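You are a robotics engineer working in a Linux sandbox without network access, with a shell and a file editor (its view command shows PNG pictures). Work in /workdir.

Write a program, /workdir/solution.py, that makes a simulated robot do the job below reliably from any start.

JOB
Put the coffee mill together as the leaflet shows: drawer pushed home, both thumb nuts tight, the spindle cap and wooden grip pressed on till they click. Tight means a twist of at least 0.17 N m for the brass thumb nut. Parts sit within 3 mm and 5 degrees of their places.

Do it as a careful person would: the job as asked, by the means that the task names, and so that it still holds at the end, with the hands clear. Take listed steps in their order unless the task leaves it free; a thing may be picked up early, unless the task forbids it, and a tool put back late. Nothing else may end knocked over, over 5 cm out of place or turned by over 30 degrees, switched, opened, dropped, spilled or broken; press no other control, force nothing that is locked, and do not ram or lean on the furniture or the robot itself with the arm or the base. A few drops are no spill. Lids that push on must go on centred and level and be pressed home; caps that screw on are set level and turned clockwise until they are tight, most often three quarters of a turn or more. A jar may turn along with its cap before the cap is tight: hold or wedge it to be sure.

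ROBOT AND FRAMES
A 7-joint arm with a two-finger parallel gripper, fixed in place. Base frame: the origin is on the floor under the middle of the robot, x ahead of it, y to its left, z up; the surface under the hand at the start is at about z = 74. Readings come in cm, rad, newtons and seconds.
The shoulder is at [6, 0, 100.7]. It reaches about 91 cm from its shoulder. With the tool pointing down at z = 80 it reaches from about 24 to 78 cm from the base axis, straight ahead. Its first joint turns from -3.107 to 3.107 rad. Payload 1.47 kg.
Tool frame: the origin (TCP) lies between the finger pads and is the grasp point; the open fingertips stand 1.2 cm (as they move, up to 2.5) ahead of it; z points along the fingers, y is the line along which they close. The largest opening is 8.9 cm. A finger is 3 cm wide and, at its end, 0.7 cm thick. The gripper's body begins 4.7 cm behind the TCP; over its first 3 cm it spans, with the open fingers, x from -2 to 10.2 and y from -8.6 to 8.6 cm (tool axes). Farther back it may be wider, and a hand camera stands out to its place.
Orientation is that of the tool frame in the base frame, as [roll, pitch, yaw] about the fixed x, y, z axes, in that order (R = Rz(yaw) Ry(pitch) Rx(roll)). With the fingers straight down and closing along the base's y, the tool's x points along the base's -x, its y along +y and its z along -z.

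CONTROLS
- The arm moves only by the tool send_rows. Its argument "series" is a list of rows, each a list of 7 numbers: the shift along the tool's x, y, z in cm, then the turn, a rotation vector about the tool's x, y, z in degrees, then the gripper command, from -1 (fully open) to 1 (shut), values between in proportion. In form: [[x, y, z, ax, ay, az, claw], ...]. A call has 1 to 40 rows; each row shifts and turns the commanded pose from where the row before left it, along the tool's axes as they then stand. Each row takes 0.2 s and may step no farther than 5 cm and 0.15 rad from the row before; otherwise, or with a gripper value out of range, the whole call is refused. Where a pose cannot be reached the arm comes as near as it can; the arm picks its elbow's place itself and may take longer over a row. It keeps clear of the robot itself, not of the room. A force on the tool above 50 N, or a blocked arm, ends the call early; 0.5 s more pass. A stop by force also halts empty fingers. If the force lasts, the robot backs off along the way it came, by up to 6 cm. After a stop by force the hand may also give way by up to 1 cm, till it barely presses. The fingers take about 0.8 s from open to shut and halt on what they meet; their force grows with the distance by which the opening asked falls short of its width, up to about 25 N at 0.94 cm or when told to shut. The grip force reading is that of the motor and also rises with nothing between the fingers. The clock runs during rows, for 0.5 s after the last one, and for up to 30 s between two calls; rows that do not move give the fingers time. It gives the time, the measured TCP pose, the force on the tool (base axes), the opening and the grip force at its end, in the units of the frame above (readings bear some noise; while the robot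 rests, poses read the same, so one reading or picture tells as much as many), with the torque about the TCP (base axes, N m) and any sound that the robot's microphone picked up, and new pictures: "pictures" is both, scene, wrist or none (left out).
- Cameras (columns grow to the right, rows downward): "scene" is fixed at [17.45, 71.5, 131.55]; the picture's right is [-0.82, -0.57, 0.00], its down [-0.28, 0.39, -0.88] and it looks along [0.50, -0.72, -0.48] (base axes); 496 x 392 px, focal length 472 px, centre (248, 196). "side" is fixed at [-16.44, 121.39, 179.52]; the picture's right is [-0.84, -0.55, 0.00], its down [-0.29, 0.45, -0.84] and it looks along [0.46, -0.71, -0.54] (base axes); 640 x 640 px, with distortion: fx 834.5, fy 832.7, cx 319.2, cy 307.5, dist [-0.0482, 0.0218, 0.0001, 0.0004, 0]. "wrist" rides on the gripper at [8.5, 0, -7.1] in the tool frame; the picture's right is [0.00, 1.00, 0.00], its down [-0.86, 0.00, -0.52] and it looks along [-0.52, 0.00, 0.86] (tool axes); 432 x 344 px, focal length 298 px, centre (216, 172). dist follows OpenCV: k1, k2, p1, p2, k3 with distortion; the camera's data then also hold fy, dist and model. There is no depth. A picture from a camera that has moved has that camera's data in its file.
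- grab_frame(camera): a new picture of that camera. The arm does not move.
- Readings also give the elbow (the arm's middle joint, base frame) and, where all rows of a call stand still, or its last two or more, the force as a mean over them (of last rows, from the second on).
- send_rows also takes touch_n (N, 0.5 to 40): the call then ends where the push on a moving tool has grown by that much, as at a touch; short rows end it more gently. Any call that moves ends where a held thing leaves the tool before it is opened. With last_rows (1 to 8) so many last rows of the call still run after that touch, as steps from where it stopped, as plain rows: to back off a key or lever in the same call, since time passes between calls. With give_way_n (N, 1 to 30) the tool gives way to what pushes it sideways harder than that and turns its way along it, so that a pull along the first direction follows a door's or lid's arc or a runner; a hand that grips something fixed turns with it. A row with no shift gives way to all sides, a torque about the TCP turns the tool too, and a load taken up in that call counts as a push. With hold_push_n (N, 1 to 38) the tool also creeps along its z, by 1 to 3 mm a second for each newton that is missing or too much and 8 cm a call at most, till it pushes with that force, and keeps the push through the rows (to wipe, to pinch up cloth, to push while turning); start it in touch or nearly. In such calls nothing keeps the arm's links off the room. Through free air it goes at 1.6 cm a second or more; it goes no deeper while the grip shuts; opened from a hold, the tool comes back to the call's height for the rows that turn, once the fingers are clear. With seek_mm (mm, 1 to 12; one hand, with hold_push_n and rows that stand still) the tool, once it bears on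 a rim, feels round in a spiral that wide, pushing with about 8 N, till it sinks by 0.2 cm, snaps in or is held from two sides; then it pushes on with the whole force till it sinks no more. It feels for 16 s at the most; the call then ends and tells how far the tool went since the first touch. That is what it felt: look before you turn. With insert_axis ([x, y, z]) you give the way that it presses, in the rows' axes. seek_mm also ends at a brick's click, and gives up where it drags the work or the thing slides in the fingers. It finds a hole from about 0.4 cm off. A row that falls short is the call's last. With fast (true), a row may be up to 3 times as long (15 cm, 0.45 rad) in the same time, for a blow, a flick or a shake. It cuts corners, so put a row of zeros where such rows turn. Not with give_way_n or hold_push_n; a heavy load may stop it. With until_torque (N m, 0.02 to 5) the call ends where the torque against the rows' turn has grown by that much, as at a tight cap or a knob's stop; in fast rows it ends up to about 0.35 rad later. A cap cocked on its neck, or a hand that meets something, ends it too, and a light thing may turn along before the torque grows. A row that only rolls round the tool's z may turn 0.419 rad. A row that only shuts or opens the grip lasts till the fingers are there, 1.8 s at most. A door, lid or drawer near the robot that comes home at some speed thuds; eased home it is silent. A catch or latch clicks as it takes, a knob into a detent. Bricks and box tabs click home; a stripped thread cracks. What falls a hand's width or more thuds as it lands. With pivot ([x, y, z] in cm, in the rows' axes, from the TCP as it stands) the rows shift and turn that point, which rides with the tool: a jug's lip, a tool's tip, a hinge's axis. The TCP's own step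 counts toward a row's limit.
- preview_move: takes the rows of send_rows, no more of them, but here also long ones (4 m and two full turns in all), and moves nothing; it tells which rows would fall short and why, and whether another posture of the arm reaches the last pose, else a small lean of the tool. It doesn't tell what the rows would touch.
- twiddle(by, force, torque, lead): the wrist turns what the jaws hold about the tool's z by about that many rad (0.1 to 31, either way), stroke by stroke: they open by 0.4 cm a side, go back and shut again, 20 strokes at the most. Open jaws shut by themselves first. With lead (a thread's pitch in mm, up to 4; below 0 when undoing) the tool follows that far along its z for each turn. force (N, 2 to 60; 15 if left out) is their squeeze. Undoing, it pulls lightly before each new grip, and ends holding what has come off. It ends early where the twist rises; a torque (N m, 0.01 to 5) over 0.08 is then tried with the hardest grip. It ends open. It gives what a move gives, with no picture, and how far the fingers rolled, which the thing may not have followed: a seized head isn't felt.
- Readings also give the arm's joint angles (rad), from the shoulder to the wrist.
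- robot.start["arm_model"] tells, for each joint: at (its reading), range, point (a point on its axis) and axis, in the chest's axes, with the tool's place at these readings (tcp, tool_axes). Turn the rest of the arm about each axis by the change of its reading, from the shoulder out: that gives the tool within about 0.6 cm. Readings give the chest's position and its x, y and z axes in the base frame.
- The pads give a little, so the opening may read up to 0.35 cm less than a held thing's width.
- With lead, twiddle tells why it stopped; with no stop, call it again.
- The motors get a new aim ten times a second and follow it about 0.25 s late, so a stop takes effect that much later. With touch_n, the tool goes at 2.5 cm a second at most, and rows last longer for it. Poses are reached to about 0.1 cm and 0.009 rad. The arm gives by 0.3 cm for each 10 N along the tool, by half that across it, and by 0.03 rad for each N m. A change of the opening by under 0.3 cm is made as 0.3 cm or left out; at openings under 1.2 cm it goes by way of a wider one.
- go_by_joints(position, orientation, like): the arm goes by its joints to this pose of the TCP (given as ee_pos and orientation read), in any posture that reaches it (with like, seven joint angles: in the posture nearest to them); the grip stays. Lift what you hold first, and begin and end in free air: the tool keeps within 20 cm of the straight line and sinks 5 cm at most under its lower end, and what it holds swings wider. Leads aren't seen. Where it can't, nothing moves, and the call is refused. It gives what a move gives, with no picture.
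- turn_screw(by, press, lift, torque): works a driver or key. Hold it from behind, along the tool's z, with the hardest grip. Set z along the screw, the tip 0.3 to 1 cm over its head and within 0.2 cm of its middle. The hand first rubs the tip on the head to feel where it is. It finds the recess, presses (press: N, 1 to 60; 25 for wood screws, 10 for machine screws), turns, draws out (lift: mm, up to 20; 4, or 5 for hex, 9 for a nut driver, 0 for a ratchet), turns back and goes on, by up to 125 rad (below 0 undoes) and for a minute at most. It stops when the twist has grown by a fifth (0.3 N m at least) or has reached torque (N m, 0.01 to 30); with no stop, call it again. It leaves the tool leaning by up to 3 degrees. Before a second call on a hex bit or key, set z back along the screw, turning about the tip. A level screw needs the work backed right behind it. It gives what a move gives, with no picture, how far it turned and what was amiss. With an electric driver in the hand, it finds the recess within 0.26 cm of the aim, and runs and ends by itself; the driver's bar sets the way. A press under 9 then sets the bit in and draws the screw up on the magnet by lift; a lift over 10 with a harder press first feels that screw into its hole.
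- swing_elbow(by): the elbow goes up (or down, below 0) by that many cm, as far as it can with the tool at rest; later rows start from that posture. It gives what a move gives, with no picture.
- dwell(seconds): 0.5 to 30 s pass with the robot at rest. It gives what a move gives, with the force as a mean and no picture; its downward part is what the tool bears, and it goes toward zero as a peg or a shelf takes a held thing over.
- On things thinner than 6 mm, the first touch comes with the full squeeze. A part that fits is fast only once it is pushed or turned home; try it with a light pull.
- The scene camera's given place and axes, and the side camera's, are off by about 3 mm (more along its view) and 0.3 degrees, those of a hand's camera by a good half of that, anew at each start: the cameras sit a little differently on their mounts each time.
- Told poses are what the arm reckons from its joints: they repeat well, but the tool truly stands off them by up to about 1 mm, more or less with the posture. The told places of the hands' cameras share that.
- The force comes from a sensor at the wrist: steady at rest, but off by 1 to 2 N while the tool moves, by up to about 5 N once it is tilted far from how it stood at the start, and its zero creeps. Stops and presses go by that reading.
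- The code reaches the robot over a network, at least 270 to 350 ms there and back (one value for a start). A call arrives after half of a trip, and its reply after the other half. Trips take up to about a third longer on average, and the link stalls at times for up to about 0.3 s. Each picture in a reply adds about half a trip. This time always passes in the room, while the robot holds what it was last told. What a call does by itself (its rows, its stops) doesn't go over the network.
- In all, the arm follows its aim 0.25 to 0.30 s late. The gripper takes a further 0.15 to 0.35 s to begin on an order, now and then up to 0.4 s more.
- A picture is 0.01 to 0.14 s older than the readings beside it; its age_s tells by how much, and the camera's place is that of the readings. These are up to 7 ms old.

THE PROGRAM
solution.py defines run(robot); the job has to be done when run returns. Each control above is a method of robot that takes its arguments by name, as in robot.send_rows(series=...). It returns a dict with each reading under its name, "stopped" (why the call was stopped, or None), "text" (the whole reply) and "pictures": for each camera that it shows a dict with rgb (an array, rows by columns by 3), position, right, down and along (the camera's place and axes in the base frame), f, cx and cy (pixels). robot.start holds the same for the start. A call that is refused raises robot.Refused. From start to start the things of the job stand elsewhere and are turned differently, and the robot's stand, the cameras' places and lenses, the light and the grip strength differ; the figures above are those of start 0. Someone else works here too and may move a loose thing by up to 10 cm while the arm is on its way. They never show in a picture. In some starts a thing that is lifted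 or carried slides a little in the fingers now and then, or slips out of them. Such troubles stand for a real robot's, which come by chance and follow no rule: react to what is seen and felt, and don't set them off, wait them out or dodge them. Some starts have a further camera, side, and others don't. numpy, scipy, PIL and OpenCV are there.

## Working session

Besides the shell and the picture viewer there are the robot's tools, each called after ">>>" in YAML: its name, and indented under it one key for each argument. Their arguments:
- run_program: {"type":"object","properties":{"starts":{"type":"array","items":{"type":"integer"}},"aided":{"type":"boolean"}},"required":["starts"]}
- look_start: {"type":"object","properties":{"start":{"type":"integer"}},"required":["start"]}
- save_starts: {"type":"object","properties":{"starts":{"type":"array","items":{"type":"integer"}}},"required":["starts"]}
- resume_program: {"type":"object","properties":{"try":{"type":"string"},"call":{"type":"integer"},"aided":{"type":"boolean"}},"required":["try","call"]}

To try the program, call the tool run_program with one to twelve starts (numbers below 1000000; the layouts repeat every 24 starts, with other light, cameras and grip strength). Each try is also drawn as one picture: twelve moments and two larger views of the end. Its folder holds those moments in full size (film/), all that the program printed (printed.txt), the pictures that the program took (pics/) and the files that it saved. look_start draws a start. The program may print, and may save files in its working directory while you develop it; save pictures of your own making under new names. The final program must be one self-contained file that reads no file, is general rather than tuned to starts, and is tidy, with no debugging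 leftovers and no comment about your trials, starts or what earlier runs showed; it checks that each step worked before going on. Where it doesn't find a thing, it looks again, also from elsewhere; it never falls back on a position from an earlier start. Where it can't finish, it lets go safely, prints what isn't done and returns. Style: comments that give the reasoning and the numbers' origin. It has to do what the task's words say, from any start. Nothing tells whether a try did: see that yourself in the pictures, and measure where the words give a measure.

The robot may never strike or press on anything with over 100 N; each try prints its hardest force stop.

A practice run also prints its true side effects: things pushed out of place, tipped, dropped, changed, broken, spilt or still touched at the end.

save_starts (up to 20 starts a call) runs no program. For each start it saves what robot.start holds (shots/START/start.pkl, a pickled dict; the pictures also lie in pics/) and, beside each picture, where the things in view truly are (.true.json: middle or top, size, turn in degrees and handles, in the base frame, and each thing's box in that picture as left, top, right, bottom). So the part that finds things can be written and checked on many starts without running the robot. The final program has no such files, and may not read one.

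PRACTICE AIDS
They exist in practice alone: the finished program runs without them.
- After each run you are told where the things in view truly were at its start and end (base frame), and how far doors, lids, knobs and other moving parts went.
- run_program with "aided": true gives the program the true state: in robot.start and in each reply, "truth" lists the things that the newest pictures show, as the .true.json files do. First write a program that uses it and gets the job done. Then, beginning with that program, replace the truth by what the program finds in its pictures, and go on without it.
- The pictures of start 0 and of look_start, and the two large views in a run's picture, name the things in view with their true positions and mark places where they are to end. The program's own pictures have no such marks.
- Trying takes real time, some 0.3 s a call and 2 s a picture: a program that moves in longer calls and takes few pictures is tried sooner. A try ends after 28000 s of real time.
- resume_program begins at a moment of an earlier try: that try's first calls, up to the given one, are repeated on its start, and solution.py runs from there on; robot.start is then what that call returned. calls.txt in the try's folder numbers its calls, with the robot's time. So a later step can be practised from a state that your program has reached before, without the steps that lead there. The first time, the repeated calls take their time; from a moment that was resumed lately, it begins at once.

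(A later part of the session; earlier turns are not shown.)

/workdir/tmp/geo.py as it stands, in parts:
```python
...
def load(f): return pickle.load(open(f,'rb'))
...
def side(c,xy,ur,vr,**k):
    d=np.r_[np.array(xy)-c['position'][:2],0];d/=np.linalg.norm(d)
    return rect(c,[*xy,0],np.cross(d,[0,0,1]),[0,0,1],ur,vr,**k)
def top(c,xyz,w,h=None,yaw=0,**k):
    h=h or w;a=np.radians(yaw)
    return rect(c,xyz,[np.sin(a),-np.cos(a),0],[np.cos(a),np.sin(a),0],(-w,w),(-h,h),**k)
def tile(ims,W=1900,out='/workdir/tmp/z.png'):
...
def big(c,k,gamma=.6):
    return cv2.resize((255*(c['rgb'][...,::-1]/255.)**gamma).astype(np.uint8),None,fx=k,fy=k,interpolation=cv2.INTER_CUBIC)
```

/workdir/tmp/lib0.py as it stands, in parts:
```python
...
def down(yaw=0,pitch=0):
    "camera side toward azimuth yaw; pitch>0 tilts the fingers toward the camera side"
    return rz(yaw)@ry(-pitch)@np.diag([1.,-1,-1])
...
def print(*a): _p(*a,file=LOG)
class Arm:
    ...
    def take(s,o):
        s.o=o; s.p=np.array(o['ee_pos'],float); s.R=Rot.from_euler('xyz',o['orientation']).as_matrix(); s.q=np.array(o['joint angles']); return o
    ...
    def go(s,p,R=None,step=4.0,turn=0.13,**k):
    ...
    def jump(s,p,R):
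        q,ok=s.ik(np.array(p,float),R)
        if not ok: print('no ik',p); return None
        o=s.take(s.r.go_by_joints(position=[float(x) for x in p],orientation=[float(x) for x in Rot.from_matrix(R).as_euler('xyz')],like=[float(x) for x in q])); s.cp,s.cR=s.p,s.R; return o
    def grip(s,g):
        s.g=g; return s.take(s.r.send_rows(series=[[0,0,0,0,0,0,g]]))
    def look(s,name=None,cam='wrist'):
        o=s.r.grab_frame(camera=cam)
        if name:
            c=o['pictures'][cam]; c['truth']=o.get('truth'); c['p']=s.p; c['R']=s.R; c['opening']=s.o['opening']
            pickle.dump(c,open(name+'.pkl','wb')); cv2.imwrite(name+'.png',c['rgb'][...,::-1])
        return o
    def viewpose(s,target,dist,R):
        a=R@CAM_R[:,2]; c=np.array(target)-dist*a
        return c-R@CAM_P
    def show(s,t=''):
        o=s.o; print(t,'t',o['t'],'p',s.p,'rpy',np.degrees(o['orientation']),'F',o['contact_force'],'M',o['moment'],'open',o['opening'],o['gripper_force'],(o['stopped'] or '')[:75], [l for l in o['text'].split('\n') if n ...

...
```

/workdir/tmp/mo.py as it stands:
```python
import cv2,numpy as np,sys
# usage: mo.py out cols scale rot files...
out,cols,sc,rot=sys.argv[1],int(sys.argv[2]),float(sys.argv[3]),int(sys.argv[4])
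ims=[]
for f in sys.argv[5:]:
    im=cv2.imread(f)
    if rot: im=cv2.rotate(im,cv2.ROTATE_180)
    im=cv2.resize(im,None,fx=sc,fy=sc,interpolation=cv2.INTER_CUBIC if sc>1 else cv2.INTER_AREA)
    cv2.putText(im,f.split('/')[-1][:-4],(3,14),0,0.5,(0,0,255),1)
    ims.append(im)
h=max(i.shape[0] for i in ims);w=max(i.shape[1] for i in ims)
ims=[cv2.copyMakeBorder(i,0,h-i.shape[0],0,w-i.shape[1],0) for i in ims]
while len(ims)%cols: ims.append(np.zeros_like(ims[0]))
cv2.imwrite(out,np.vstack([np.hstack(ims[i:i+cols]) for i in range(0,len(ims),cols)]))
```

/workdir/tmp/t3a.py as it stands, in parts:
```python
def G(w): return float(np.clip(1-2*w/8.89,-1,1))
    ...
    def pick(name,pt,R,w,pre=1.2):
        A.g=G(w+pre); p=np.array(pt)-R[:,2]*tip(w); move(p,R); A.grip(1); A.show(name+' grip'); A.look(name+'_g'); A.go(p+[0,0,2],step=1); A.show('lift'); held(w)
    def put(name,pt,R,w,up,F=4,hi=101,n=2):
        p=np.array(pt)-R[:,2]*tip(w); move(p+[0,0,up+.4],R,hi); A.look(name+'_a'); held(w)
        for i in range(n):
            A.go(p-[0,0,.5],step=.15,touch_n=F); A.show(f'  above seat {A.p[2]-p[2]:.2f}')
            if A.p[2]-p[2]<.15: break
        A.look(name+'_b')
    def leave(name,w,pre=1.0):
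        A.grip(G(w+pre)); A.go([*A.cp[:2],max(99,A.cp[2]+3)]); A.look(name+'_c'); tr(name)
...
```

```bash
cd /workdir; d=runs/018_start85; cat $d/log.txt | cut -c1-720; tail -1 $d/calls.txt; python tmp/mo.py tmp/z.png 5 .85 0 $(ls -tr $d/*.png | grep -v film)
```

```text
bridge grip t 237.8 p [50.97 17.5  78.09] rpy [179.97   0.    90.01] F [0.7, 0.2, 0.3] M [-0.07, 0.02, 0.0] open 2.21 27.8  ['mean force: [0.36, 0.19, 0.27]']
lift t 239.6 p [50.94 17.48 80.11] rpy [-179.91    0.11   90.01] F [0.2, 0.1, -2.1] M [-0.07, 0.03, 0.0] open 2.21 27.8  []
  above seat 0.01 t 257.6 p [ 68.73 -10.03  90.18] rpy [-179.97    0.11   87.09] F [-0.2, 0.3, -0.2] M [0.02, 0.04, -0.02] open 2.21 27.9 stopped in row 4: the force on the tool changed by as much as was asked; th []
    [('coffee mill', [68.6, -6.4, 81.9], -93.0, 0), ('mill spindle', [68.8, -6.4, 86.6], -93.0, 0), ('iron bridge', [68.9, -6.5, 88.1], -93.0, 0)]
bush grip t 274.5 p [56.98 20.02 78.21] rpy [179.91  -0.11  -0.11] F [-0.1, 0.2, 0.1] M [-0.05, -0.01, 0.01] open 2.4 27.7  ['mean force: [-0.1, 0.32, 0.1]']
lift t 276.2 p [56.98 20.05 80.2 ] rpy [179.91  -0.11  -0.11] F [-0.5, -0.3, -0.3] M [0.05, -0.07, -0.01] open 2.4 27.8  []
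  above seat 0.80 t 292.0 p [68.92 -6.44 91.9 ] rpy [179.97   0.    -2.86] F [-0.7, 0.3, 0.1] M [-0.04, -0.05, 0.01] open 2.4 27.6 stopped in row 39: the force on the tool changed by as much as was asked; t []
  above seat 0.80 t 293.6 p [68.93 -6.44 91.9 ] rpy [179.97   0.    -2.86] F [-0.7, 0.4, 0.1] M [-0.04, -0.03, 0.0] open 2.4 27.6 stopped in row 4: the force on the tool changed by as much as was asked; th []
    [('coffee mill', [68.6, -6.4, 81.9], -93.0, 0), ('mill spindle', [68.9, -6.4, 86.7], -93.0, 1), ('bearing bush', [68.9, -6.4, 89.2], -93.0, 5)]
nut grip t 308.9 p [56.5  40.64 76.99] rpy [-179.68    0.11    0.23] F [-0.1, -0.1, 0.3] M [0.0, 0.0, -0.01] open 2.4 28.4  ['mean force: [0.01, 0.05, 0.28]']
lift t 310.7 p [56.46 40.61 78.97] rpy [-179.79    0.11    0.23] F [-0.1, 0.4, -0.7] M [-0.05, 0.0, -0.01] open 2.4 27.5  []
  above seat 1.31 t 323.0 p [ 68.54 -13.3   92.75] rpy [-179.91   -0.11  -93.11] F [-0.5, -0.1, 1.3] M [-0.11, -0.01, -0.01] open 2.4 27.9 stopped in row 8: the force on the tool changed by as much as was asked; th []
twiddle t 383.0 p [ 68.45 -13.25  92.41] rpy [-179.97   -0.11  176.93] F [0.5, 0.2, 0.4] M [-0.03, 0.07, 0.0] open 3.68 0.1  ['mean force: [0.36, 0.2, 0.29]', 'fingers rolled: 14.137', 'strokes: 6']
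179 383.3 s grab_frame
```

View /workdir/tmp/z.png

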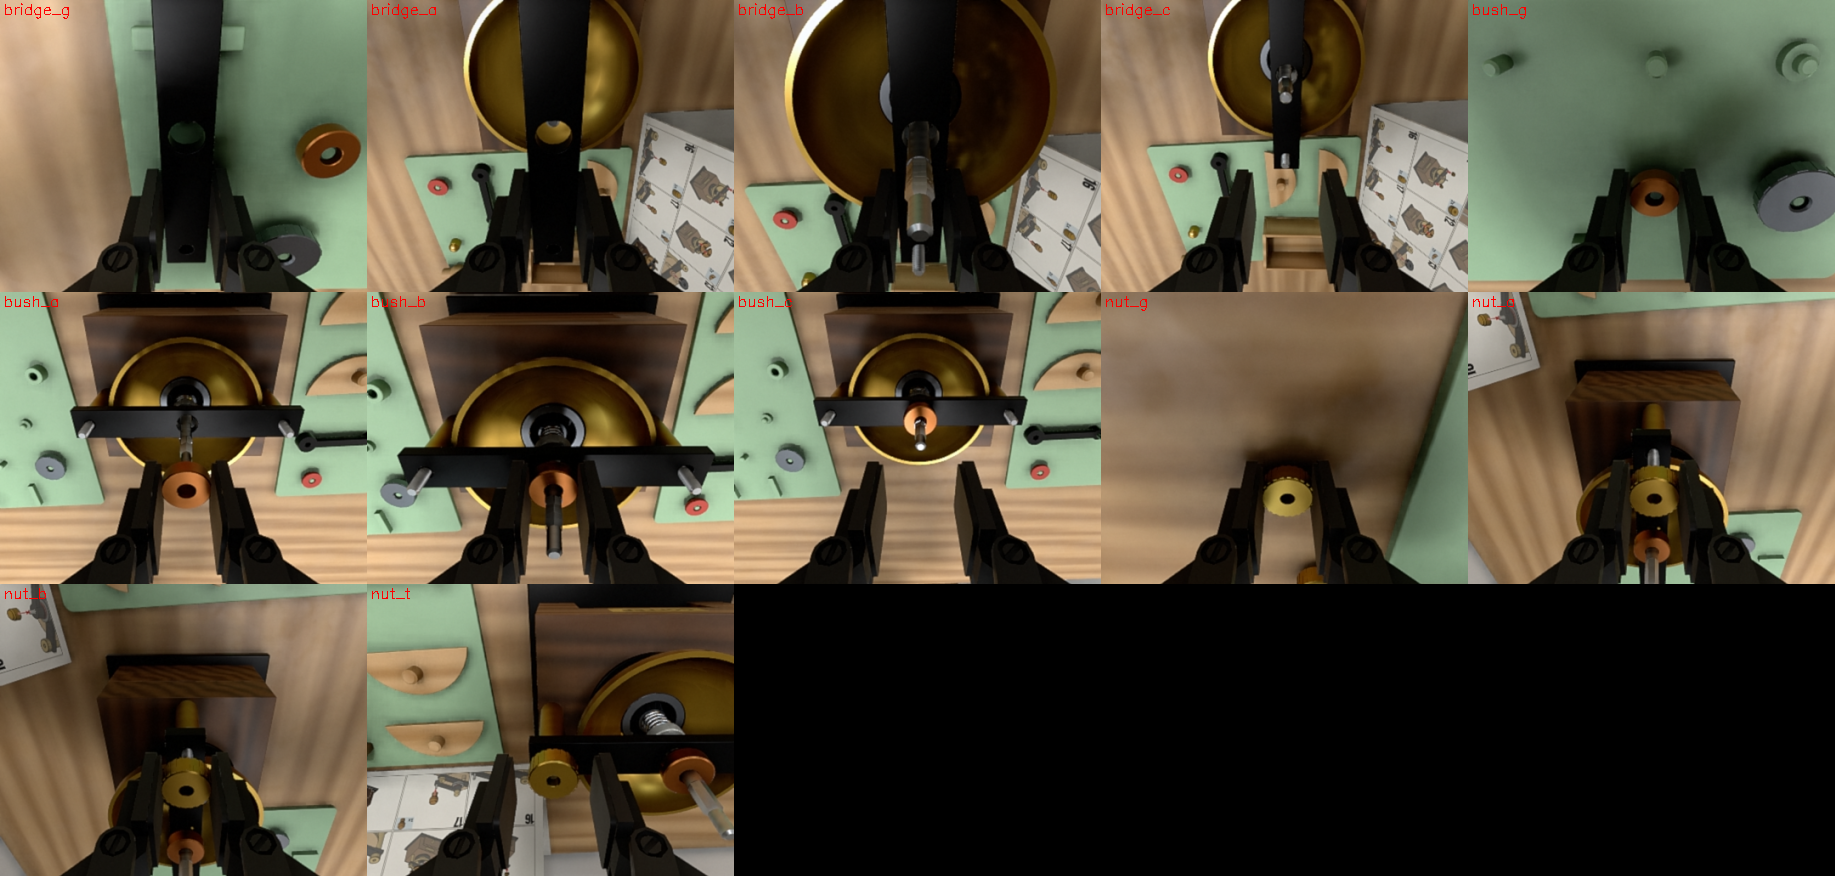

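```bash
cd /workdir; cp tmp/t3a.py tmp/t3.py; cat >> tmp/t3.py <<'EOF'
    A.g=G(3.6); A.look('n0')
    c=np.r_[M+6.8*ex]
    A.go([*c,A.cp[2]],down(-150)); A.go([*c,A.cp[2]],down(0)); A.go([*c,A.cp[2]],down(150))
    z=A.cp[2]
    for k in range(7):
        A.grip(1); A.show('shut')
        o=A.take(robot.send_rows(series=[[0,0,0,0,0,20,1]]*15,hold_push_n=3,until_torque=.2)); A.show('turn'); 
        A.cp,A.cR=A.p,A.R
        A.grip(G(3.4)); A.look(f'n{k+1}')
        y=np.degrees(np.arctan2(A.R[1,0],A.R[0,0]))
        A.go([*c,A.cp[2]],down((y+150)/2),turn=.14); A.go([*c,A.cp[2]],down(150),turn=.14)
        if o['stopped']: print(o['text'])
EOF
cat tmp/lib0.py tmp/t3.py > solution.py
```

```text
(no output)
```

>>> resume_program:
  try: "018_start85"
  call: 179
  aided: true

```text
start 85: the program ran to its end; ended at 494 s after 46 calls; force stops 0; side effects: none; picture: runs/019_start85/film.png
truly, at the start (base frame, cm): coffee mill middle [68.6, -6.4, 81.9], turned -93.0 degrees; ring burr middle [73.3, 16.7, 76.1], turned 145.0 degrees; mill spindle middle [69.5, 10.5, 81.4], turned -90.0 degrees; coil spring middle [61.9, 26.2, 75.8], turned 46.0 degrees; spring collar middle [63.0, 14.5, 75.8], turned -90.0 degrees; bean hopper middle [72.3, 27.8, 76.9], turned -90.0 degrees; brass pillar middle [70.6, 38.7, 76.3], turned 28.0 degrees; hopper lid middle [75.1, -26.2, 75.9], turned -90.0 degrees; brass pillar middle [73.3, 6.6, 76.3], turned 100.0 degrees; hopper lid middle [67.3, -26.2, 75.9], turned -90.0 degrees; iron bridge middle [51.0, 21.0, 76.0], turned -90.0 degrees; bearing bush middle [57.0, 20.0, 75.5], turned -90.0 degrees; setting wheel middle [56.5, 13.0, 75.8], turned -90.0 degrees; fibre washer middle [52.0, -24.0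, 75.7], turned -90.0 degrees; crank handle middle [58.5, -26.0, 76.4], turned -90.0 degrees; mill drawer middle [70.7, -39.4, 77.2], turned 85.0 degrees
truly, at the end (base frame, cm): coffee mill middle [68.6, -6.4, 81.9], turned -93.0 degrees; ring burr middle [68.9, -6.4, 83.1], turned 145.0 degrees; mill spindle middle [68.9, -6.4, 86.7], turned -93.0 degrees; coil spring middle [68.8, -6.4, 85.4], turned 47.0 degrees; spring collar middle [68.9, -6.4, 86.8], turned -89.0 degrees; bean hopper middle [68.9, -6.4, 85.5], turned -113.0 degrees; brass pillar middle [68.5, -13.2, 85.3], turned -11.0 degrees; hopper lid middle [75.1, -26.2, 75.9], turned -90.0 degrees; brass pillar middle [69.2, 0.4, 85.3], turned -129.0 degrees; hopper lid middle [67.3, -26.2, 75.9], turned -90.0 degrees; iron bridge middle [68.9, -6.5, 88.1], turned -93.0 degrees; bearing bush middle [68.9, -6.4, 89.2], turned -93.0 degrees; setting wheel middle [56.5, 13.0, 75.8], turned -90.0 degrees; fibre washer middle [52.0, -24.0, 75.7], turned -90.0 degrees; crank handle middle [58.5, -26.0, 76.4], turned -90.0 degrees; mill drawer middle [70.7, -39.4, 77.2], turned 85.0 degrees
```

```bash
cd /workdir; d=runs/019_start85; cat $d/log.txt | cut -c1-420; tail -1 $d/calls.txt; python tmp/mo.py tmp/z.png 4 1 0 $(ls -tr $d/*.png | grep -v film)
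```

```text
shut t 397.8 p [ 68.5  -13.28  92.39] rpy [-179.97   -0.23  149.71] F [-1.3, -1.4, 0.3] M [-0.09, 0.12, 0.0] open 2.4 27.9  ['mean force: [-0.39, -0.58, 0.29]']
turn t 401.6 p [ 68.5  -13.24  92.32] rpy [-180.02   -0.11 -149.89] F [-2.3, -1.1, 2.9] M [-0.05, 0.11, 0.01] open 2.4 28.0  []
shut t 415.0 p [ 68.5  -13.25  92.12] rpy [-179.79    0.11  149.71] F [-1.4, -1.7, 0.5] M [-0.05, 0.05, 0.0] open 2.37 27.7  ['mean force: [-0.56, -0.41, 0.28]']
turn t 418.9 p [ 68.51 -13.24  92.05] rpy [-179.91   -0.11 -150.4 ] F [-2.5, -1.1, 2.0] M [-0.05, 0.08, 0.02] open 2.37 28.2  []
shut t 431.9 p [ 68.49 -13.28  91.84] rpy [179.74  -0.11 150.  ] F [-1.7, -1.1, 0.7] M [-0.15, 0.05, -0.02] open 2.37 28.0  ['mean force: [-0.62, -0.38, 0.51]']
turn t 435.8 p [ 68.48 -13.24  91.78] rpy [ 179.97    0.23 -149.89] F [-2.2, -0.8, 1.9] M [-0.1, 0.06, 0.02] open 2.37 27.8  []
shut t 448.6 p [ 68.53 -13.28  91.64] rpy [-180.02    0.23  150.23] F [-1.3, -1.6, 0.5] M [-0.06, 0.09, -0.03] open 2.4 28.6  ['mean force: [-0.57, -0.67, 0.4]']
turn t 452.6 p [ 68.52 -13.23  91.58] rpy [-179.91    0.11 -150.23] F [-0.3, -1.1, 2.3] M [0.01, 0.03, -0.02] open 2.4 28.2  []
shut t 465.4 p [ 68.53 -13.29  91.47] rpy [-179.79    0.11  150.  ] F [-1.0, -1.6, 0.7] M [-0.05, 0.13, -0.01] open 2.37 28.3  ['mean force: [-0.5, -0.72, 0.67]']
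turn t 469.1 p [ 68.52 -13.08  91.4 ] rpy [ 179.79    0.   -101.18] F [1.4, 1.2, 0.6] M [-0.04, 0.15, -0.04] open 2.37 27.9 stopped in row 14: the torque grew by the amount asked; the commanded pose  []
t: 469.1
ee_pos: [68.52, -13.08, 91.4]
orientation: [3.138, 0.0, -1.766]
contact_force: [1.4, 1.2, 0.6]
moment: [-0.04, 0.15, -0.04]
opening: 2.37
gripper_force: 27.9
joint angles: [0.024, 0.66, -0.34, 1.3, 0.22, 1.22, 1.442]
elbow: [27.9, -1.19, 120.81]
joints allow a turn about the tool's z of: [1.745, -4.887]
chest position: [-0.0, 0.01, 100.71]
chest axes: [[1.0, 0.0, 0.0], [0.0, 1.0, 0.0], [0.0, 0.0, 1.0]]
stopped in row 14: the torque grew by the amount asked; the commanded pose is now the measured one
shut t 480.9 p [ 68.59 -13.34  91.43] rpy [179.97   0.11 150.  ] F [1.0, 0.8, 0.5] M [0.04, -0.03, -0.07] open 2.37 27.8  ['mean force: [0.65, 0.74, 0.39]']
turn t 482.1 p [ 68.62 -13.39  91.4 ] rpy [180.02   0.11 143.12] F [1.0, 0.6, 0.2] M [-0.17, 0.03, -0.05] open 2.37 28.2 stopped in row 2: the torque grew by the amount asked; the commanded pose i []
t: 482.1
ee_pos: [68.62, -13.39, 91.4]
orientation: [3.142, 0.002, 2.498]
contact_force: [1.0, 0.6, 0.2]
moment: [-0.17, 0.03, -0.05]
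opening: 2.37
gripper_force: 28.2
joint angles: [-0.475, 0.67, 0.393, 1.297, -0.257, 1.222, -2.569]
elbow: [26.49, -8.31, 120.7]
joints allow a turn about the tool's z of: [6.109, -0.524]
chest position: [-0.0, 0.0, 100.71]
chest axes: [[1.0, 0.0, 0.0], [0.0, 1.0, 0.0], [0.0, 0.0, 1.0]]
stopped in row 2: the torque grew by the amount asked; the commanded pose is now the measured one
shut t 487.9 p [ 68.47 -13.28  91.42] rpy [-179.79    0.    149.89] F [-1.7, -1.0, 0.3] M [-0.21, 0.16, 0.03] open 2.4 28.0  ['mean force: [-0.53, -0.37, 0.41]']
turn t 489.1 p [ 68.47 -13.27  91.37] rpy [-179.39    0.11  134.7 ] F [-2.9, 0.8, 0.5] M [-0.05, 0.09, -0.17] open 2.37 27.7 stopped in row 3: the torque grew by the amount asked; the commanded pose i []
t: 489.1
ee_pos: [68.47, -13.27, 91.37]
orientation: [-3.131, 0.002, 2.351]
contact_force: [-2.9, 0.8, 0.5]
moment: [-0.05, 0.09, -0.17]
opening: 2.37
gripper_force: 27.7
joint angles: [-0.452, 0.665, 0.363, 1.297, -0.244, 1.227, -2.428]
elbow: [26.62, -7.89, 120.69]
joints allow a turn about the tool's z of: [5.934, -0.698]
chest position: [-0.01, 0.0, 100.71]
chest axes: [[1.0, 0.0, 0.0001], [0.0, 1.0, 0.0], [-0.0001, 0.0, 1.0]]
stopped in row 3: the torque grew by the amount asked; the commanded pose is now the measured one
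225 493.4 s send_rows
```

View /workdir/tmp/z.png

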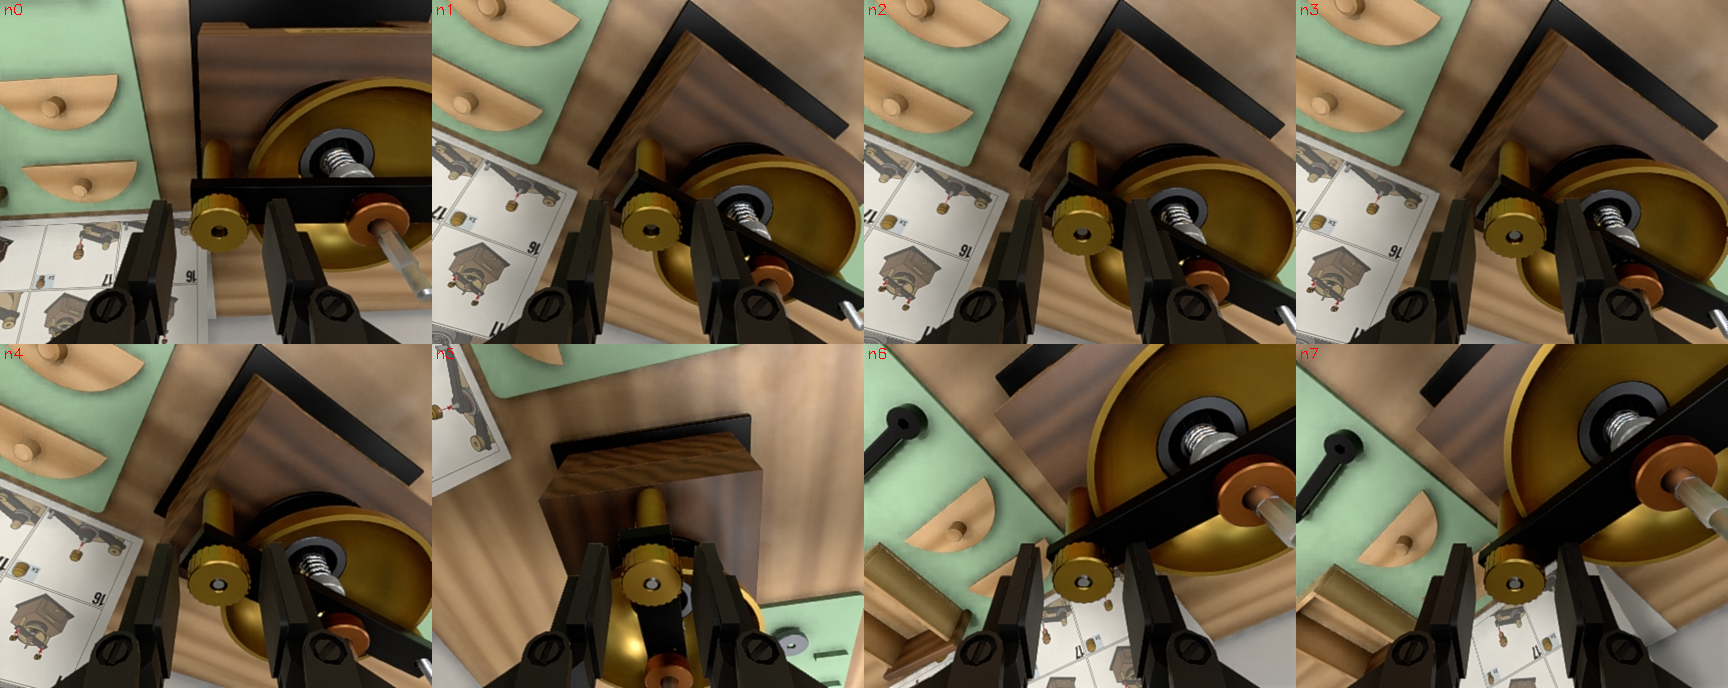

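```bash
cd /workdir
cp tmp/t3a.py tmp/t3.py; cat >> tmp/t3.py <<'EOF'
    c=np.r_[M+6.8*ex]
    A.g=G(3.4); A.go([*c,91.5],down(60))
    o=A.take(robot.twiddle(by=3,lead=2,torque=.25,force=25)); print(o['text']); A.cp,A.cR=A.p,A.R
    A.g=G(3.6); A.go([*c,100]); A.go([*M,100],down(-3)); A.go([*M,92.0]); A.grip(1); A.show('bush')
    o=A.take(robot.send_rows(series=[[0,0,0,0,0,0,1]]*2,hold_push_n=8,seek_mm=3)); print(o['text']); A.cp,A.cR=A.p,A.R
    leave('bush',2.4)
    pick('nut',[48.3,38.6,74.5],down(0),2.4)
    put('nut',np.r_[M-6.8*ex,89.0],down(87),2.4,1.4,n=1)
    for k in range(5):
        o=A.take(robot.twiddle(by=31,lead=2,torque=.25,force=25)); print(o['text'][o['text'].find('chest axes'):]); A.show(); A.cp,A.cR=A.p,A.R
        if o['stopped']: break
    A.g=G(3.6); A.look('nut2'); A.go(A.cp+[0,0,8]); A.go(A.cp,down(np.degrees(np.arctan2(A.R[1,0],A.R[0,0]))/2))
EOF
cat tmp/lib0.py tmp/t3.py > solution.py
```

```text
(no output)
```

>>> resume_program:
  try: "019_start85"
  call: 225
  aided: true

```text
start 85: the program ran to its end; ended at 576 s after 31 calls; force stops 0; side effects: none; picture: runs/020_start85/film.png
truly, at the start (base frame, cm): coffee mill middle [68.6, -6.4, 81.9], turned -93.0 degrees; ring burr middle [73.3, 16.7, 76.1], turned 145.0 degrees; mill spindle middle [69.5, 10.5, 81.4], turned -90.0 degrees; coil spring middle [61.9, 26.2, 75.8], turned 46.0 degrees; spring collar middle [63.0, 14.5, 75.8], turned -90.0 degrees; bean hopper middle [72.3, 27.8, 76.9], turned -90.0 degrees; brass pillar middle [70.6, 38.7, 76.3], turned 28.0 degrees; hopper lid middle [75.1, -26.2, 75.9], turned -90.0 degrees; brass pillar middle [73.3, 6.6, 76.3], turned 100.0 degrees; hopper lid middle [67.3, -26.2, 75.9], turned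 -90.0 degrees; iron bridge middle [51.0, 21.0, 76.0], turned -90.0 degrees; bearing bush middle [57.0, 20.0, 75.5], turned -90.0 degrees; setting wheel middle [56.5, 13.0, 75.8], turned -90.0 degrees; fibre washer middle [52.0, -24.0, 75.7], turned -90.0 degrees; crank handle middle [58.5, -26.0, 76.4], turned -90.0 degrees; mill drawer middle [70.7, -39.4, 77.2], turned 85.0 degrees
truly, at the end (base frame, cm): coffee mill middle [68.6, -6.4, 81.9], turned -93.0 degrees; ring burr middle [68.9, -6.4, 83.1], turned 145.0 degrees; mill spindle middle [68.9, -6.3, 86.7], turned -94.0 degrees; coil spring middle [68.8, -6.3, 85.4], turned 46.0 degrees; spring collar middle [68.9, -6.3, 86.8], turned -90.0 degrees; bean hopper middle [68.9, -6.4, 85.5], turned -113.0 degrees; brass pillar middle [68.5, -13.2, 85.3], turned -11.0 degrees; hopper lid middle [75.1, -26.2, 75.9], turned -90.0 degrees; brass pillar middle [69.2, 0.4, 85.3], turned -129.0 degrees; hopper lid middle [67.3, -26.2, 75.9], turned -90.0 degrees; iron bridge middle [68.9, -6.5, 88.1], turned -93.0 degrees; bearing bush middle [68.9, -6.3, 89.2], turned -92.0 degrees; setting wheel middle [56.5, 13.0, 75.8], turned -90.0 degrees; fibre washer middle [52.0, -24.0, 75.7], turned -90.0 degrees; crank handle middle [58.5, -26.0, 76.4], turned -90.0 degrees; mill drawer middle [70.7, -39.4, 77.2], turned 85.0 degrees
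```

```bash
cd /workdir; d=runs/020_start85; cat $d/log.txt | cut -c1-420; tail -1 $d/calls.txt; python tmp/mo.py tmp/z.png 4 1 0 $(ls -tr $d/*.png | grep -v film)
```

```text
t: 509.0
ee_pos: [68.54, -13.18, 91.51]
orientation: [-3.142, -0.003, 0.988]
contact_force: [0.7, 0.8, 0.5]
mean force: [0.68, 0.8, 0.51]
moment: [-0.11, 0.11, 0.0]
opening: 3.55
gripper_force: 0.0
joint angles: [-0.298, 0.635, 0.131, 1.306, -0.08, 1.204, -1.152]
elbow: [26.8, -5.7, 121.2]
chest position: [-0.0, 0.0, 100.71]
chest axes: [[1.0, 0.0, 0.0], [0.0, 1.0, 0.0], [0.0, 0.0, 1.0]]
fingers rolled: 0.017
strokes: 2
stopped: the twist at the wrist rose to the torque asked for
bush t 516.2 p [68.92 -6.37 92.03] rpy [-179.91   -0.11   -2.98] F [0.9, 0.5, 0.3] M [-0.11, 0.11, -0.01] open 2.4 27.8  ['mean force: [0.8, 0.65, 0.26]']
t: 523.2
ee_pos: [68.79, -6.36, 92.04]
orientation: [-3.14, -0.023, -0.045]
contact_force: [0.5, 0.5, 0.1]
mean force: [-1.1, 0.41, 7.8]
moment: [-0.08, 0.06, -0.01]
opening: 2.4
gripper_force: 27.7
joint angles: [-0.093, 0.576, -0.012, 1.386, 0.01, 1.159, -0.061]
elbow: [26.33, -2.01, 122.4]
joints allow a turn about the tool's z of: [3.316, -3.316]
the tool went since the first touch: [-0.18, 0.05, 0.01]
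chest position: [-0.0, 0.0, 100.71]
chest axes: [[1.0, 0.0, 0.0], [0.0, 1.0, 0.0], [0.0, 0.0, 1.0]]
stopped in row 2: it sank and bears again, or is held from two sides; the commanded pose is now the measured one
    [('coffee mill', [68.6, -6.4, 81.9], -93.0, 0), ('mill spindle', [68.9, -6.3, 86.7], -94.0, 1), ('bearing bush', [68.9, -6.3, 89.2], -92.0, 3)]
nut grip t 538.2 p [48.32 38.63 77.12] rpy [-179.68    0.23    0.23] F [0.5, 0.4, 0.3] M [-0.03, 0.09, 0.0] open 2.4 28.5  ['mean force: [0.44, 0.25, 0.28]']
lift t 540.0 p [48.3  38.59 79.11] rpy [-179.68    0.29    0.23] F [0.8, 0.6, -0.5] M [-0.09, 0.12, 0.0] open 2.4 28.3  []
  above seat 1.25 t 551.9 p [69.25  0.37 92.8 ] rpy [179.91   0.    86.92] F [0.2, 0.4, -0.4] M [-0.05, 0.13, 0.0] open 2.4 28.4 stopped in row 7: the force on the tool changed by as much as was asked; th []
chest axes: [[1.0, 0.0, 0.0], [0.0, 1.0, 0.0], [0.0, 0.0, 1.0]]
fingers rolled: 4.538
strokes: 2
stopped: the grip shut on nothing
 t 573.1 p [69.36  0.33 92.94] rpy [179.68  -0.69   7.1 ] F [0.2, 0.7, 0.1] M [-0.1, 0.03, 0.0] open 0.0 22.0 the grip shut on nothing ['mean force: [0.25, 0.66, 0.1]', 'fingers rolled: 4.538', 'strokes: 2']
256 576.1 s send_rows
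```

View /workdir/tmp/z.png

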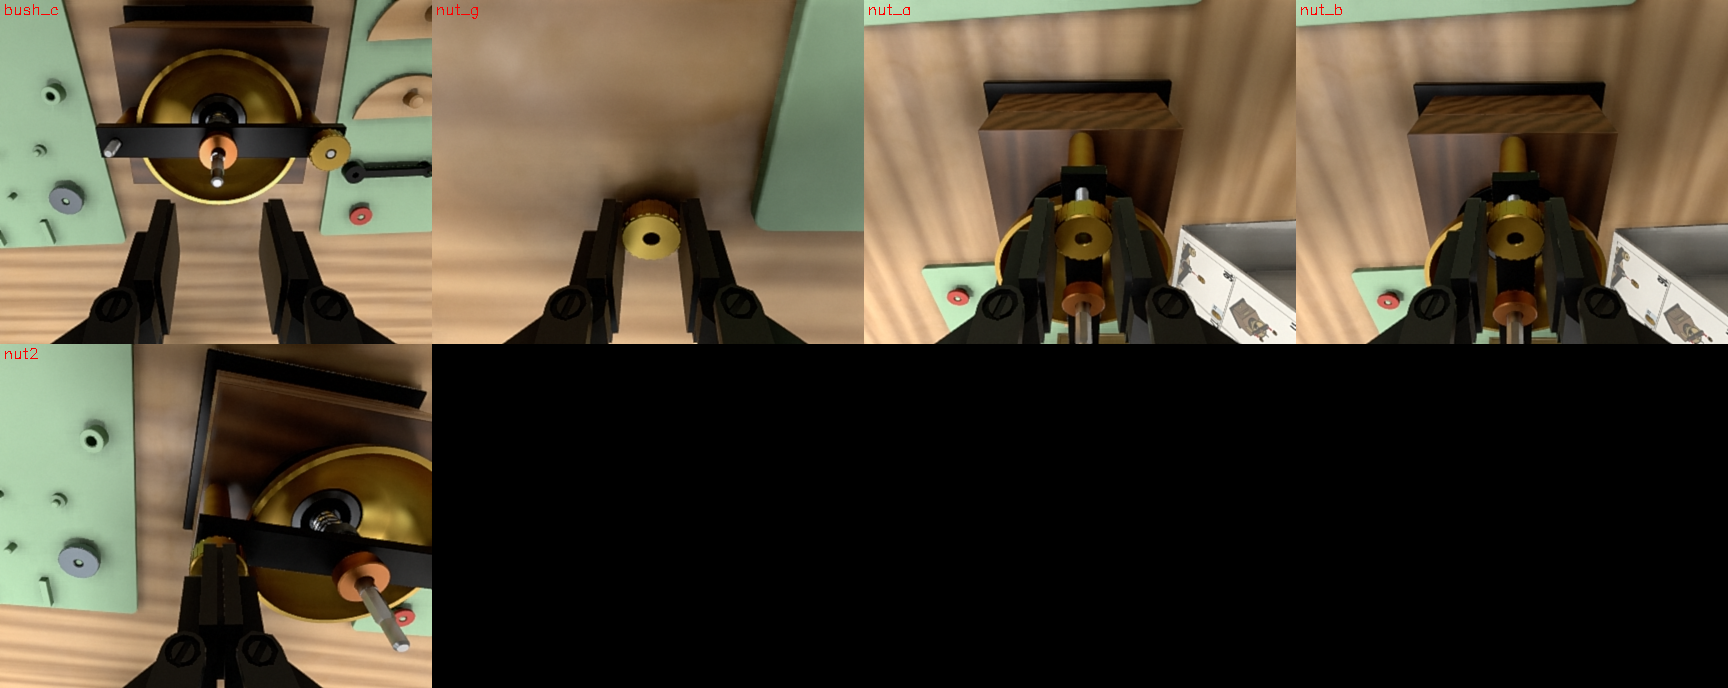

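```bash
cd /workdir; cp tmp/t3a.py tmp/t3.py; cat >> tmp/t3.py <<'EOF'
    c=np.r_[M-6.8*ex]
    A.g=G(8); A.go([60,0,104],down(0))
    R=down(180-3,-40); A.jump(A.viewpose(np.r_[M,89]-[0,-3,0],16,R)+[0,0,0],R); A.look('side')
    A.jump([62,-3,104],down(0))
    A.g=G(3.6); A.go([*M,100],down(-3)); A.go([*M,91.95]); A.grip(1); A.show('bush'); A.go([*M,92.3])
    for d in [(0,0),(0,-.08),(0,-.16),(.08,-.08),(-.08,-.08),(0,.08)]:
        A.go([*(M+d),92.3]); A.go([*(M+d),91.0],step=.1,touch_n=5); A.show(str(d))
        if A.p[2]<91.5: break
        A.go([*(M+d),92.3])
    else:
        A.go([*(M+[0,-.05]),92.3]); A.go([*(M+[0,-.05]),90.5],step=.1,touch_n=25); A.show('hard')
    leave('bush',2.4)
    A.g=G(3.6); A.go([*c,99],down(80));A.go([*c,99],down(160)); A.go([*c,91.6]); A.look('n0')
    for k in range(7):
        A.grip(1); A.show('shut')
        o=A.take(robot.send_rows(series=[[0,0,0,0,0,20,1]]*15,until_torque=.2)); A.show('turn'); 
        A.cp,A.cR=A.p,A.R
        A.grip(G(3.4)); A.look(f'n{k+1}')
        y=np.degrees(np.arctan2(A.R[1,0],A.R[0,0]))
        A.go([*c,91.6],down((y+160)/2),turn=.14); A.go([*c,91.6],down(160),turn=.14)
        if o['stopped']: break
    A.go([*c,99],down(90))
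EOF
cat tmp/lib0.py tmp/t3.py > solution.py
```

```text
(no output)
```

>>> resume_program:
  try: "020_start85"
  call: 256
  aided: true

```text
start 85: the program ran to its end; ended at 759 s after 78 calls; force stops 0; side effects: none; picture: runs/021_start85/film.png
truly, at the start (base frame, cm): coffee mill middle [68.6, -6.4, 81.9], turned -93.0 degrees; ring burr middle [73.3, 16.7, 76.1], turned 145.0 degrees; mill spindle middle [69.5, 10.5, 81.4], turned -90.0 degrees; coil spring middle [61.9, 26.2, 75.8], turned 46.0 degrees; spring collar middle [63.0, 14.5, 75.8], turned -90.0 degrees; bean hopper middle [72.3, 27.8, 76.9], turned -90.0 degrees; brass pillar middle [70.6, 38.7, 76.3], turned 28.0 degrees; hopper lid middle [75.1, -26.2, 75.9], turned -90.0 degrees; brass pillar middle [73.3, 6.6, 76.3], turned 100.0 degrees; hopper lid middle [67.3, -26.2, 75.9], turned -90.0 degrees; iron bridge middle [51.0, 21.0, 76.0], turned -90.0 degrees; bearing bush middle [57.0, 20.0, 75.5], turned -90.0 degrees; setting wheel middle [56.5, 13.0, 75.8], turned -90.0 degrees; fibre washer middle [52.0, -24.0, 75.7], turned -90.0 degrees; crank handle middle [58.5, -26.0, 76.4], turned -90.0 degrees; mill drawer middle [70.7, -39.4, 77.2], turned 85.0 degrees
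truly, at the end (base frame, cm): coffee mill middle [68.6, -6.4, 81.9], turned -93.0 degrees; ring burr middle [68.9, -6.4, 83.1], turned 145.0 degrees; mill spindle middle [68.9, -6.4, 86.7], turned -95.0 degrees; coil spring middle [68.8, -6.3, 85.4], turned 45.0 degrees; spring collar middle [68.9, -6.4, 86.8], turned -91.0 degrees; bean hopper middle [69.0, -6.4, 85.5], turned -113.0 degrees; brass pillar middle [68.5, -13.2, 85.3], turned -11.0 degrees; hopper lid middle [75.1, -26.2, 75.9], turned -90.0 degrees; brass pillar middle [69.2, 0.4, 85.3], turned -129.0 degrees; hopper lid middle [67.3, -26.2, 75.9], turned -90.0 degrees; iron bridge middle [68.9, -6.5, 88.1], turned -93.0 degrees; bearing bush middle [69.0, -6.4, 89.2], turned -91.0 degrees; setting wheel middle [56.5, 13.0, 75.8], turned -90.0 degrees; fibre washer middle [52.0, -24.0, 75.7], turned -90.0 degrees; crank handle middle [58.5, -26.0, 76.4], turned -90.0 degrees; mill drawer middle [70.7, -39.4, 77.2], turned 85.0 degrees
```

```bash
cd /workdir; d=runs/021_start85; cat $d/log.txt | cut -c1-220; tail -1 $d/calls.txt; python tmp/mo.py tmp/z.png 4 1 0 $(ls -tr $d/*.png | grep -v film)
```

```text
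no ik [64.84 -3.19 94.2 ]
bush t 585.0 p [68.9  -6.4  92.01] rpy [-180.02   -0.11   -2.98] F [0.4, 0.3, 0.2] M [-0.07, 0.05, 0.0] open 2.4 27.9  ['mean force: [0.41, 0.37, 0.14]']
(0, 0) t 589.5 p [68.92 -6.43 91.97] rpy [-180.02   -0.11   -2.86] F [0.1, 0.8, 0.6] M [-0.13, 0.06, 0.0] open 2.4 27.5 stopped in row 8: the force on the tool changed by as much as was asked; th []
(0, -0.08) t 594.2 p [68.96 -6.47 91.97] rpy [-180.02   -0.11   -2.86] F [0.7, 0.6, 0.7] M [-0.1, 0.1, 0.01] open 2.4 27.7 stopped in row 9: the force on the tool changed by as much as was asked; th []
(0, -0.16) t 598.8 p [68.94 -6.56 91.97] rpy [-180.02   -0.11   -2.98] F [0.4, 0.8, 0.5] M [-0.11, 0.13, 0.0] open 2.4 27.5 stopped in row 8: the force on the tool changed by as much as was asked; th []
(0.08, -0.08) t 603.4 p [68.99 -6.5  91.94] rpy [-180.02   -0.11   -2.86] F [0.4, 0.4, 0.6] M [-0.07, 0.1, 0.0] open 2.4 28.1 stopped in row 8: the force on the tool changed by as much as was asked; th []
(-0.08, -0.08) t 608.1 p [68.86 -6.49 92.01] rpy [179.91  -0.29  -2.98] F [0.7, 0.6, 0.3] M [-0.08, 0.11, -0.01] open 2.4 27.7 stopped in row 9: the force on the tool changed by as much as was asked; th []
(0, 0.08) t 612.4 p [68.93 -6.25 91.97] rpy [179.85   0.    -2.98] F [0.9, -0.3, 0.6] M [-0.15, 0.05, -0.01] open 2.4 27.9 stopped in row 7: the force on the tool changed by as much as was asked; th []
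hard t 619.0 p [69.08 -6.52 91.93] rpy [-179.91   -0.8    -3.09] F [-4.0, 0.5, 17.2] M [0.03, 0.2, 0.0] open 2.4 28.1  []
    [('coffee mill', [68.6, -6.4, 81.9], -93.0, 0), ('mill spindle', [68.9, -6.4, 86.7], -94.0, 1), ('bearing bush', [69.0, -6.4, 89.2], -91.0, 5)]
shut t 633.3 p [69.22  0.3  91.56] rpy [179.91   0.11 159.68] F [0.1, -0.2, 0.3] M [-0.1, 0.1, 0.01] open 2.4 28.0  ['mean force: [0.31, 0.24, 0.26]']
turn t 637.9 p [69.22  0.34 91.49] rpy [ 179.79   -0.11 -139.97] F [1.3, 0.3, 0.2] M [-0.14, 0.09, -0.02] open 2.4 28.3  []
shut t 651.5 p [69.22  0.3  91.77] rpy [179.97   0.29 159.68] F [1.0, 0.4, 0.3] M [-0.06, 0.14, 0.0] open 2.4 27.6  ['mean force: [0.98, 0.44, 0.32]']
turn t 656.3 p [69.19  0.35 91.7 ] rpy [ 180.02    0.   -140.2 ] F [1.8, 0.0, -1.8] M [-0.01, 0.05, 0.0] open 2.4 27.6  []
shut t 670.1 p [69.21  0.32 91.59] rpy [-179.79    0.11  159.91] F [0.1, -1.1, 1.1] M [-0.11, 0.16, 0.01] open 2.37 28.1  ['mean force: [0.68, -0.16, 0.89]']
turn t 673.9 p [69.21  0.32 91.51] rpy [-179.97    0.11 -140.32] F [0.8, 0.3, 0.4] M [-0.1, 0.17, -0.01] open 2.37 28.2  []
shut t 686.8 p [69.23  0.3  91.54] rpy [-179.91    0.    160.31] F [0.7, 0.1, 0.8] M [-0.1, 0.16, 0.01] open 2.4 28.2  ['mean force: [0.88, 0.3, 0.65]']
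turn t 691.5 p [69.25  0.37 91.48] rpy [ 180.02   -0.11 -139.74] F [1.7, 0.4, -1.4] M [-0.1, 0.12, -0.02] open 2.4 27.8  []
shut t 705.2 p [69.17  0.34 91.8 ] rpy [-179.91    0.11  159.8 ] F [-0.1, -1.0, 0.7] M [-0.11, 0.16, 0.0] open 2.4 28.3  ['mean force: [0.41, -0.16, 0.45]']
turn t 709.0 p [69.22  0.32 91.72] rpy [ 179.97    0.11 -140.37] F [-1.9, -0.8, 0.7] M [-0.07, 0.11, 0.02] open 2.4 27.8  []
shut t 722.1 p [69.21  0.31 91.56] rpy [-179.91    0.23  160.31] F [-0.6, -1.1, 0.6] M [-0.14, 0.11, 0.03] open 2.37 28.4  ['mean force: [0.03, -0.21, 0.52]']
turn t 726.7 p [69.2   0.33 91.49] rpy [-179.97    0.11 -139.92] F [1.6, 0.5, -1.9] M [-0.1, 0.06, -0.02] open 2.37 27.9  []
shut t 740.5 p [69.18  0.33 91.78] rpy [179.97  -0.4  160.08] F [-0.2, -0.9, 0.8] M [-0.07, 0.1, 0.0] open 2.4 27.9  ['mean force: [0.26, -0.01, 0.64]']
turn t 744.3 p [69.2   0.32 91.7 ] rpy [ 179.91   -0.17 -140.09] F [-1.9, -0.5, 0.9] M [-0.11, 0.07, 0.03] open 2.4 28.4  []
334 758.5 s send_rows
```

View /workdir/tmp/z.png

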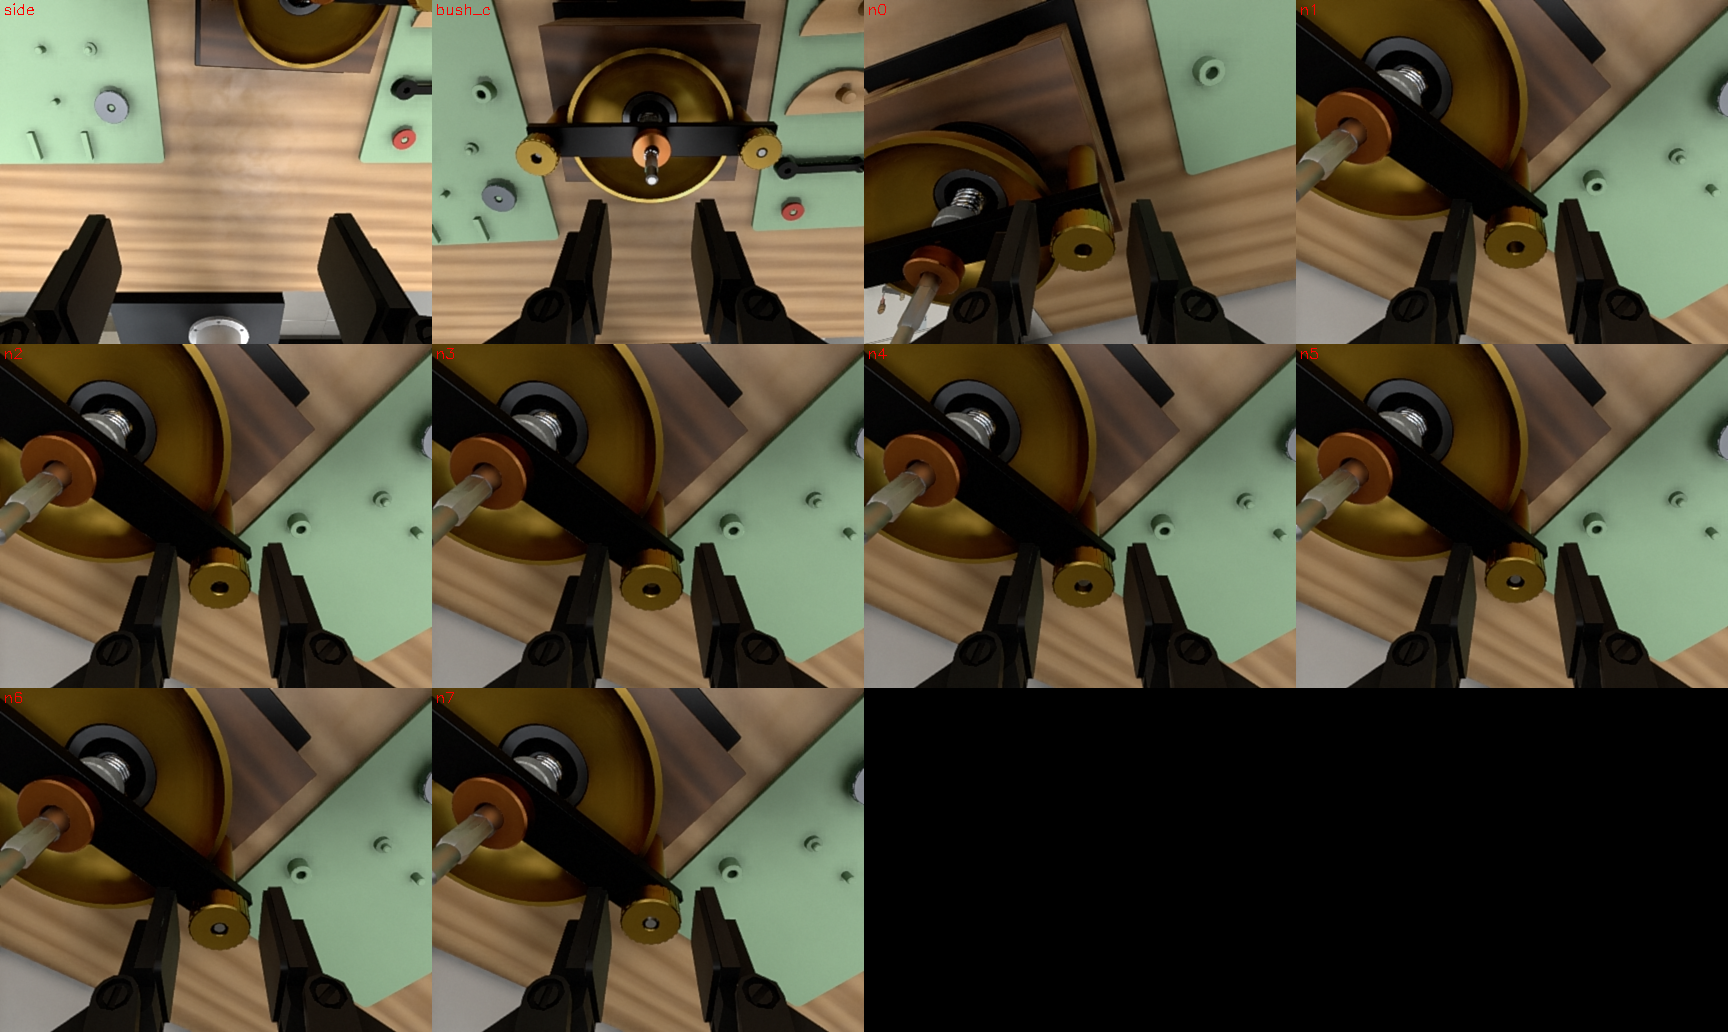

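```bash
cd /workdir/tmp; ls ../runs/005_start13/leaf*; python -c "
from geo import *
c=load('../runs/005_start13/l_bush.pkl'); c2=load('../runs/018_start85/bridge_g.pkl'); c3=load('../runs/018_start85/bridge_a.pkl')
c4=load('../runs/018_start85/bush_b.pkl'); c5=load('../runs/018_start85/bush_a.pkl')
tile([side(c,[57,20],(-2,2),(74,77.5),s=110,tick=.5,gamma=.7),top(c2,[51,21,76.4],2,s=110,tick=.5,gamma=.5),big(c3,2,.5)[100:500,250:650],big(c4,2,.5)[200:600,250:650],big(c5,2,.5)[200:600,250:650]])"; cd ..; python tmp/mo.py tmp/z2.png 3 1.4 0 runs/005_start13/leaf*.png
```

```text
../runs/005_start13/leaf0.pkl
../runs/005_start13/leaf0.png
../runs/005_start13/leaf2.pkl
../runs/005_start13/leaf2.png
../runs/005_start13/leaf3.pkl
../runs/005_start13/leaf3.png
```

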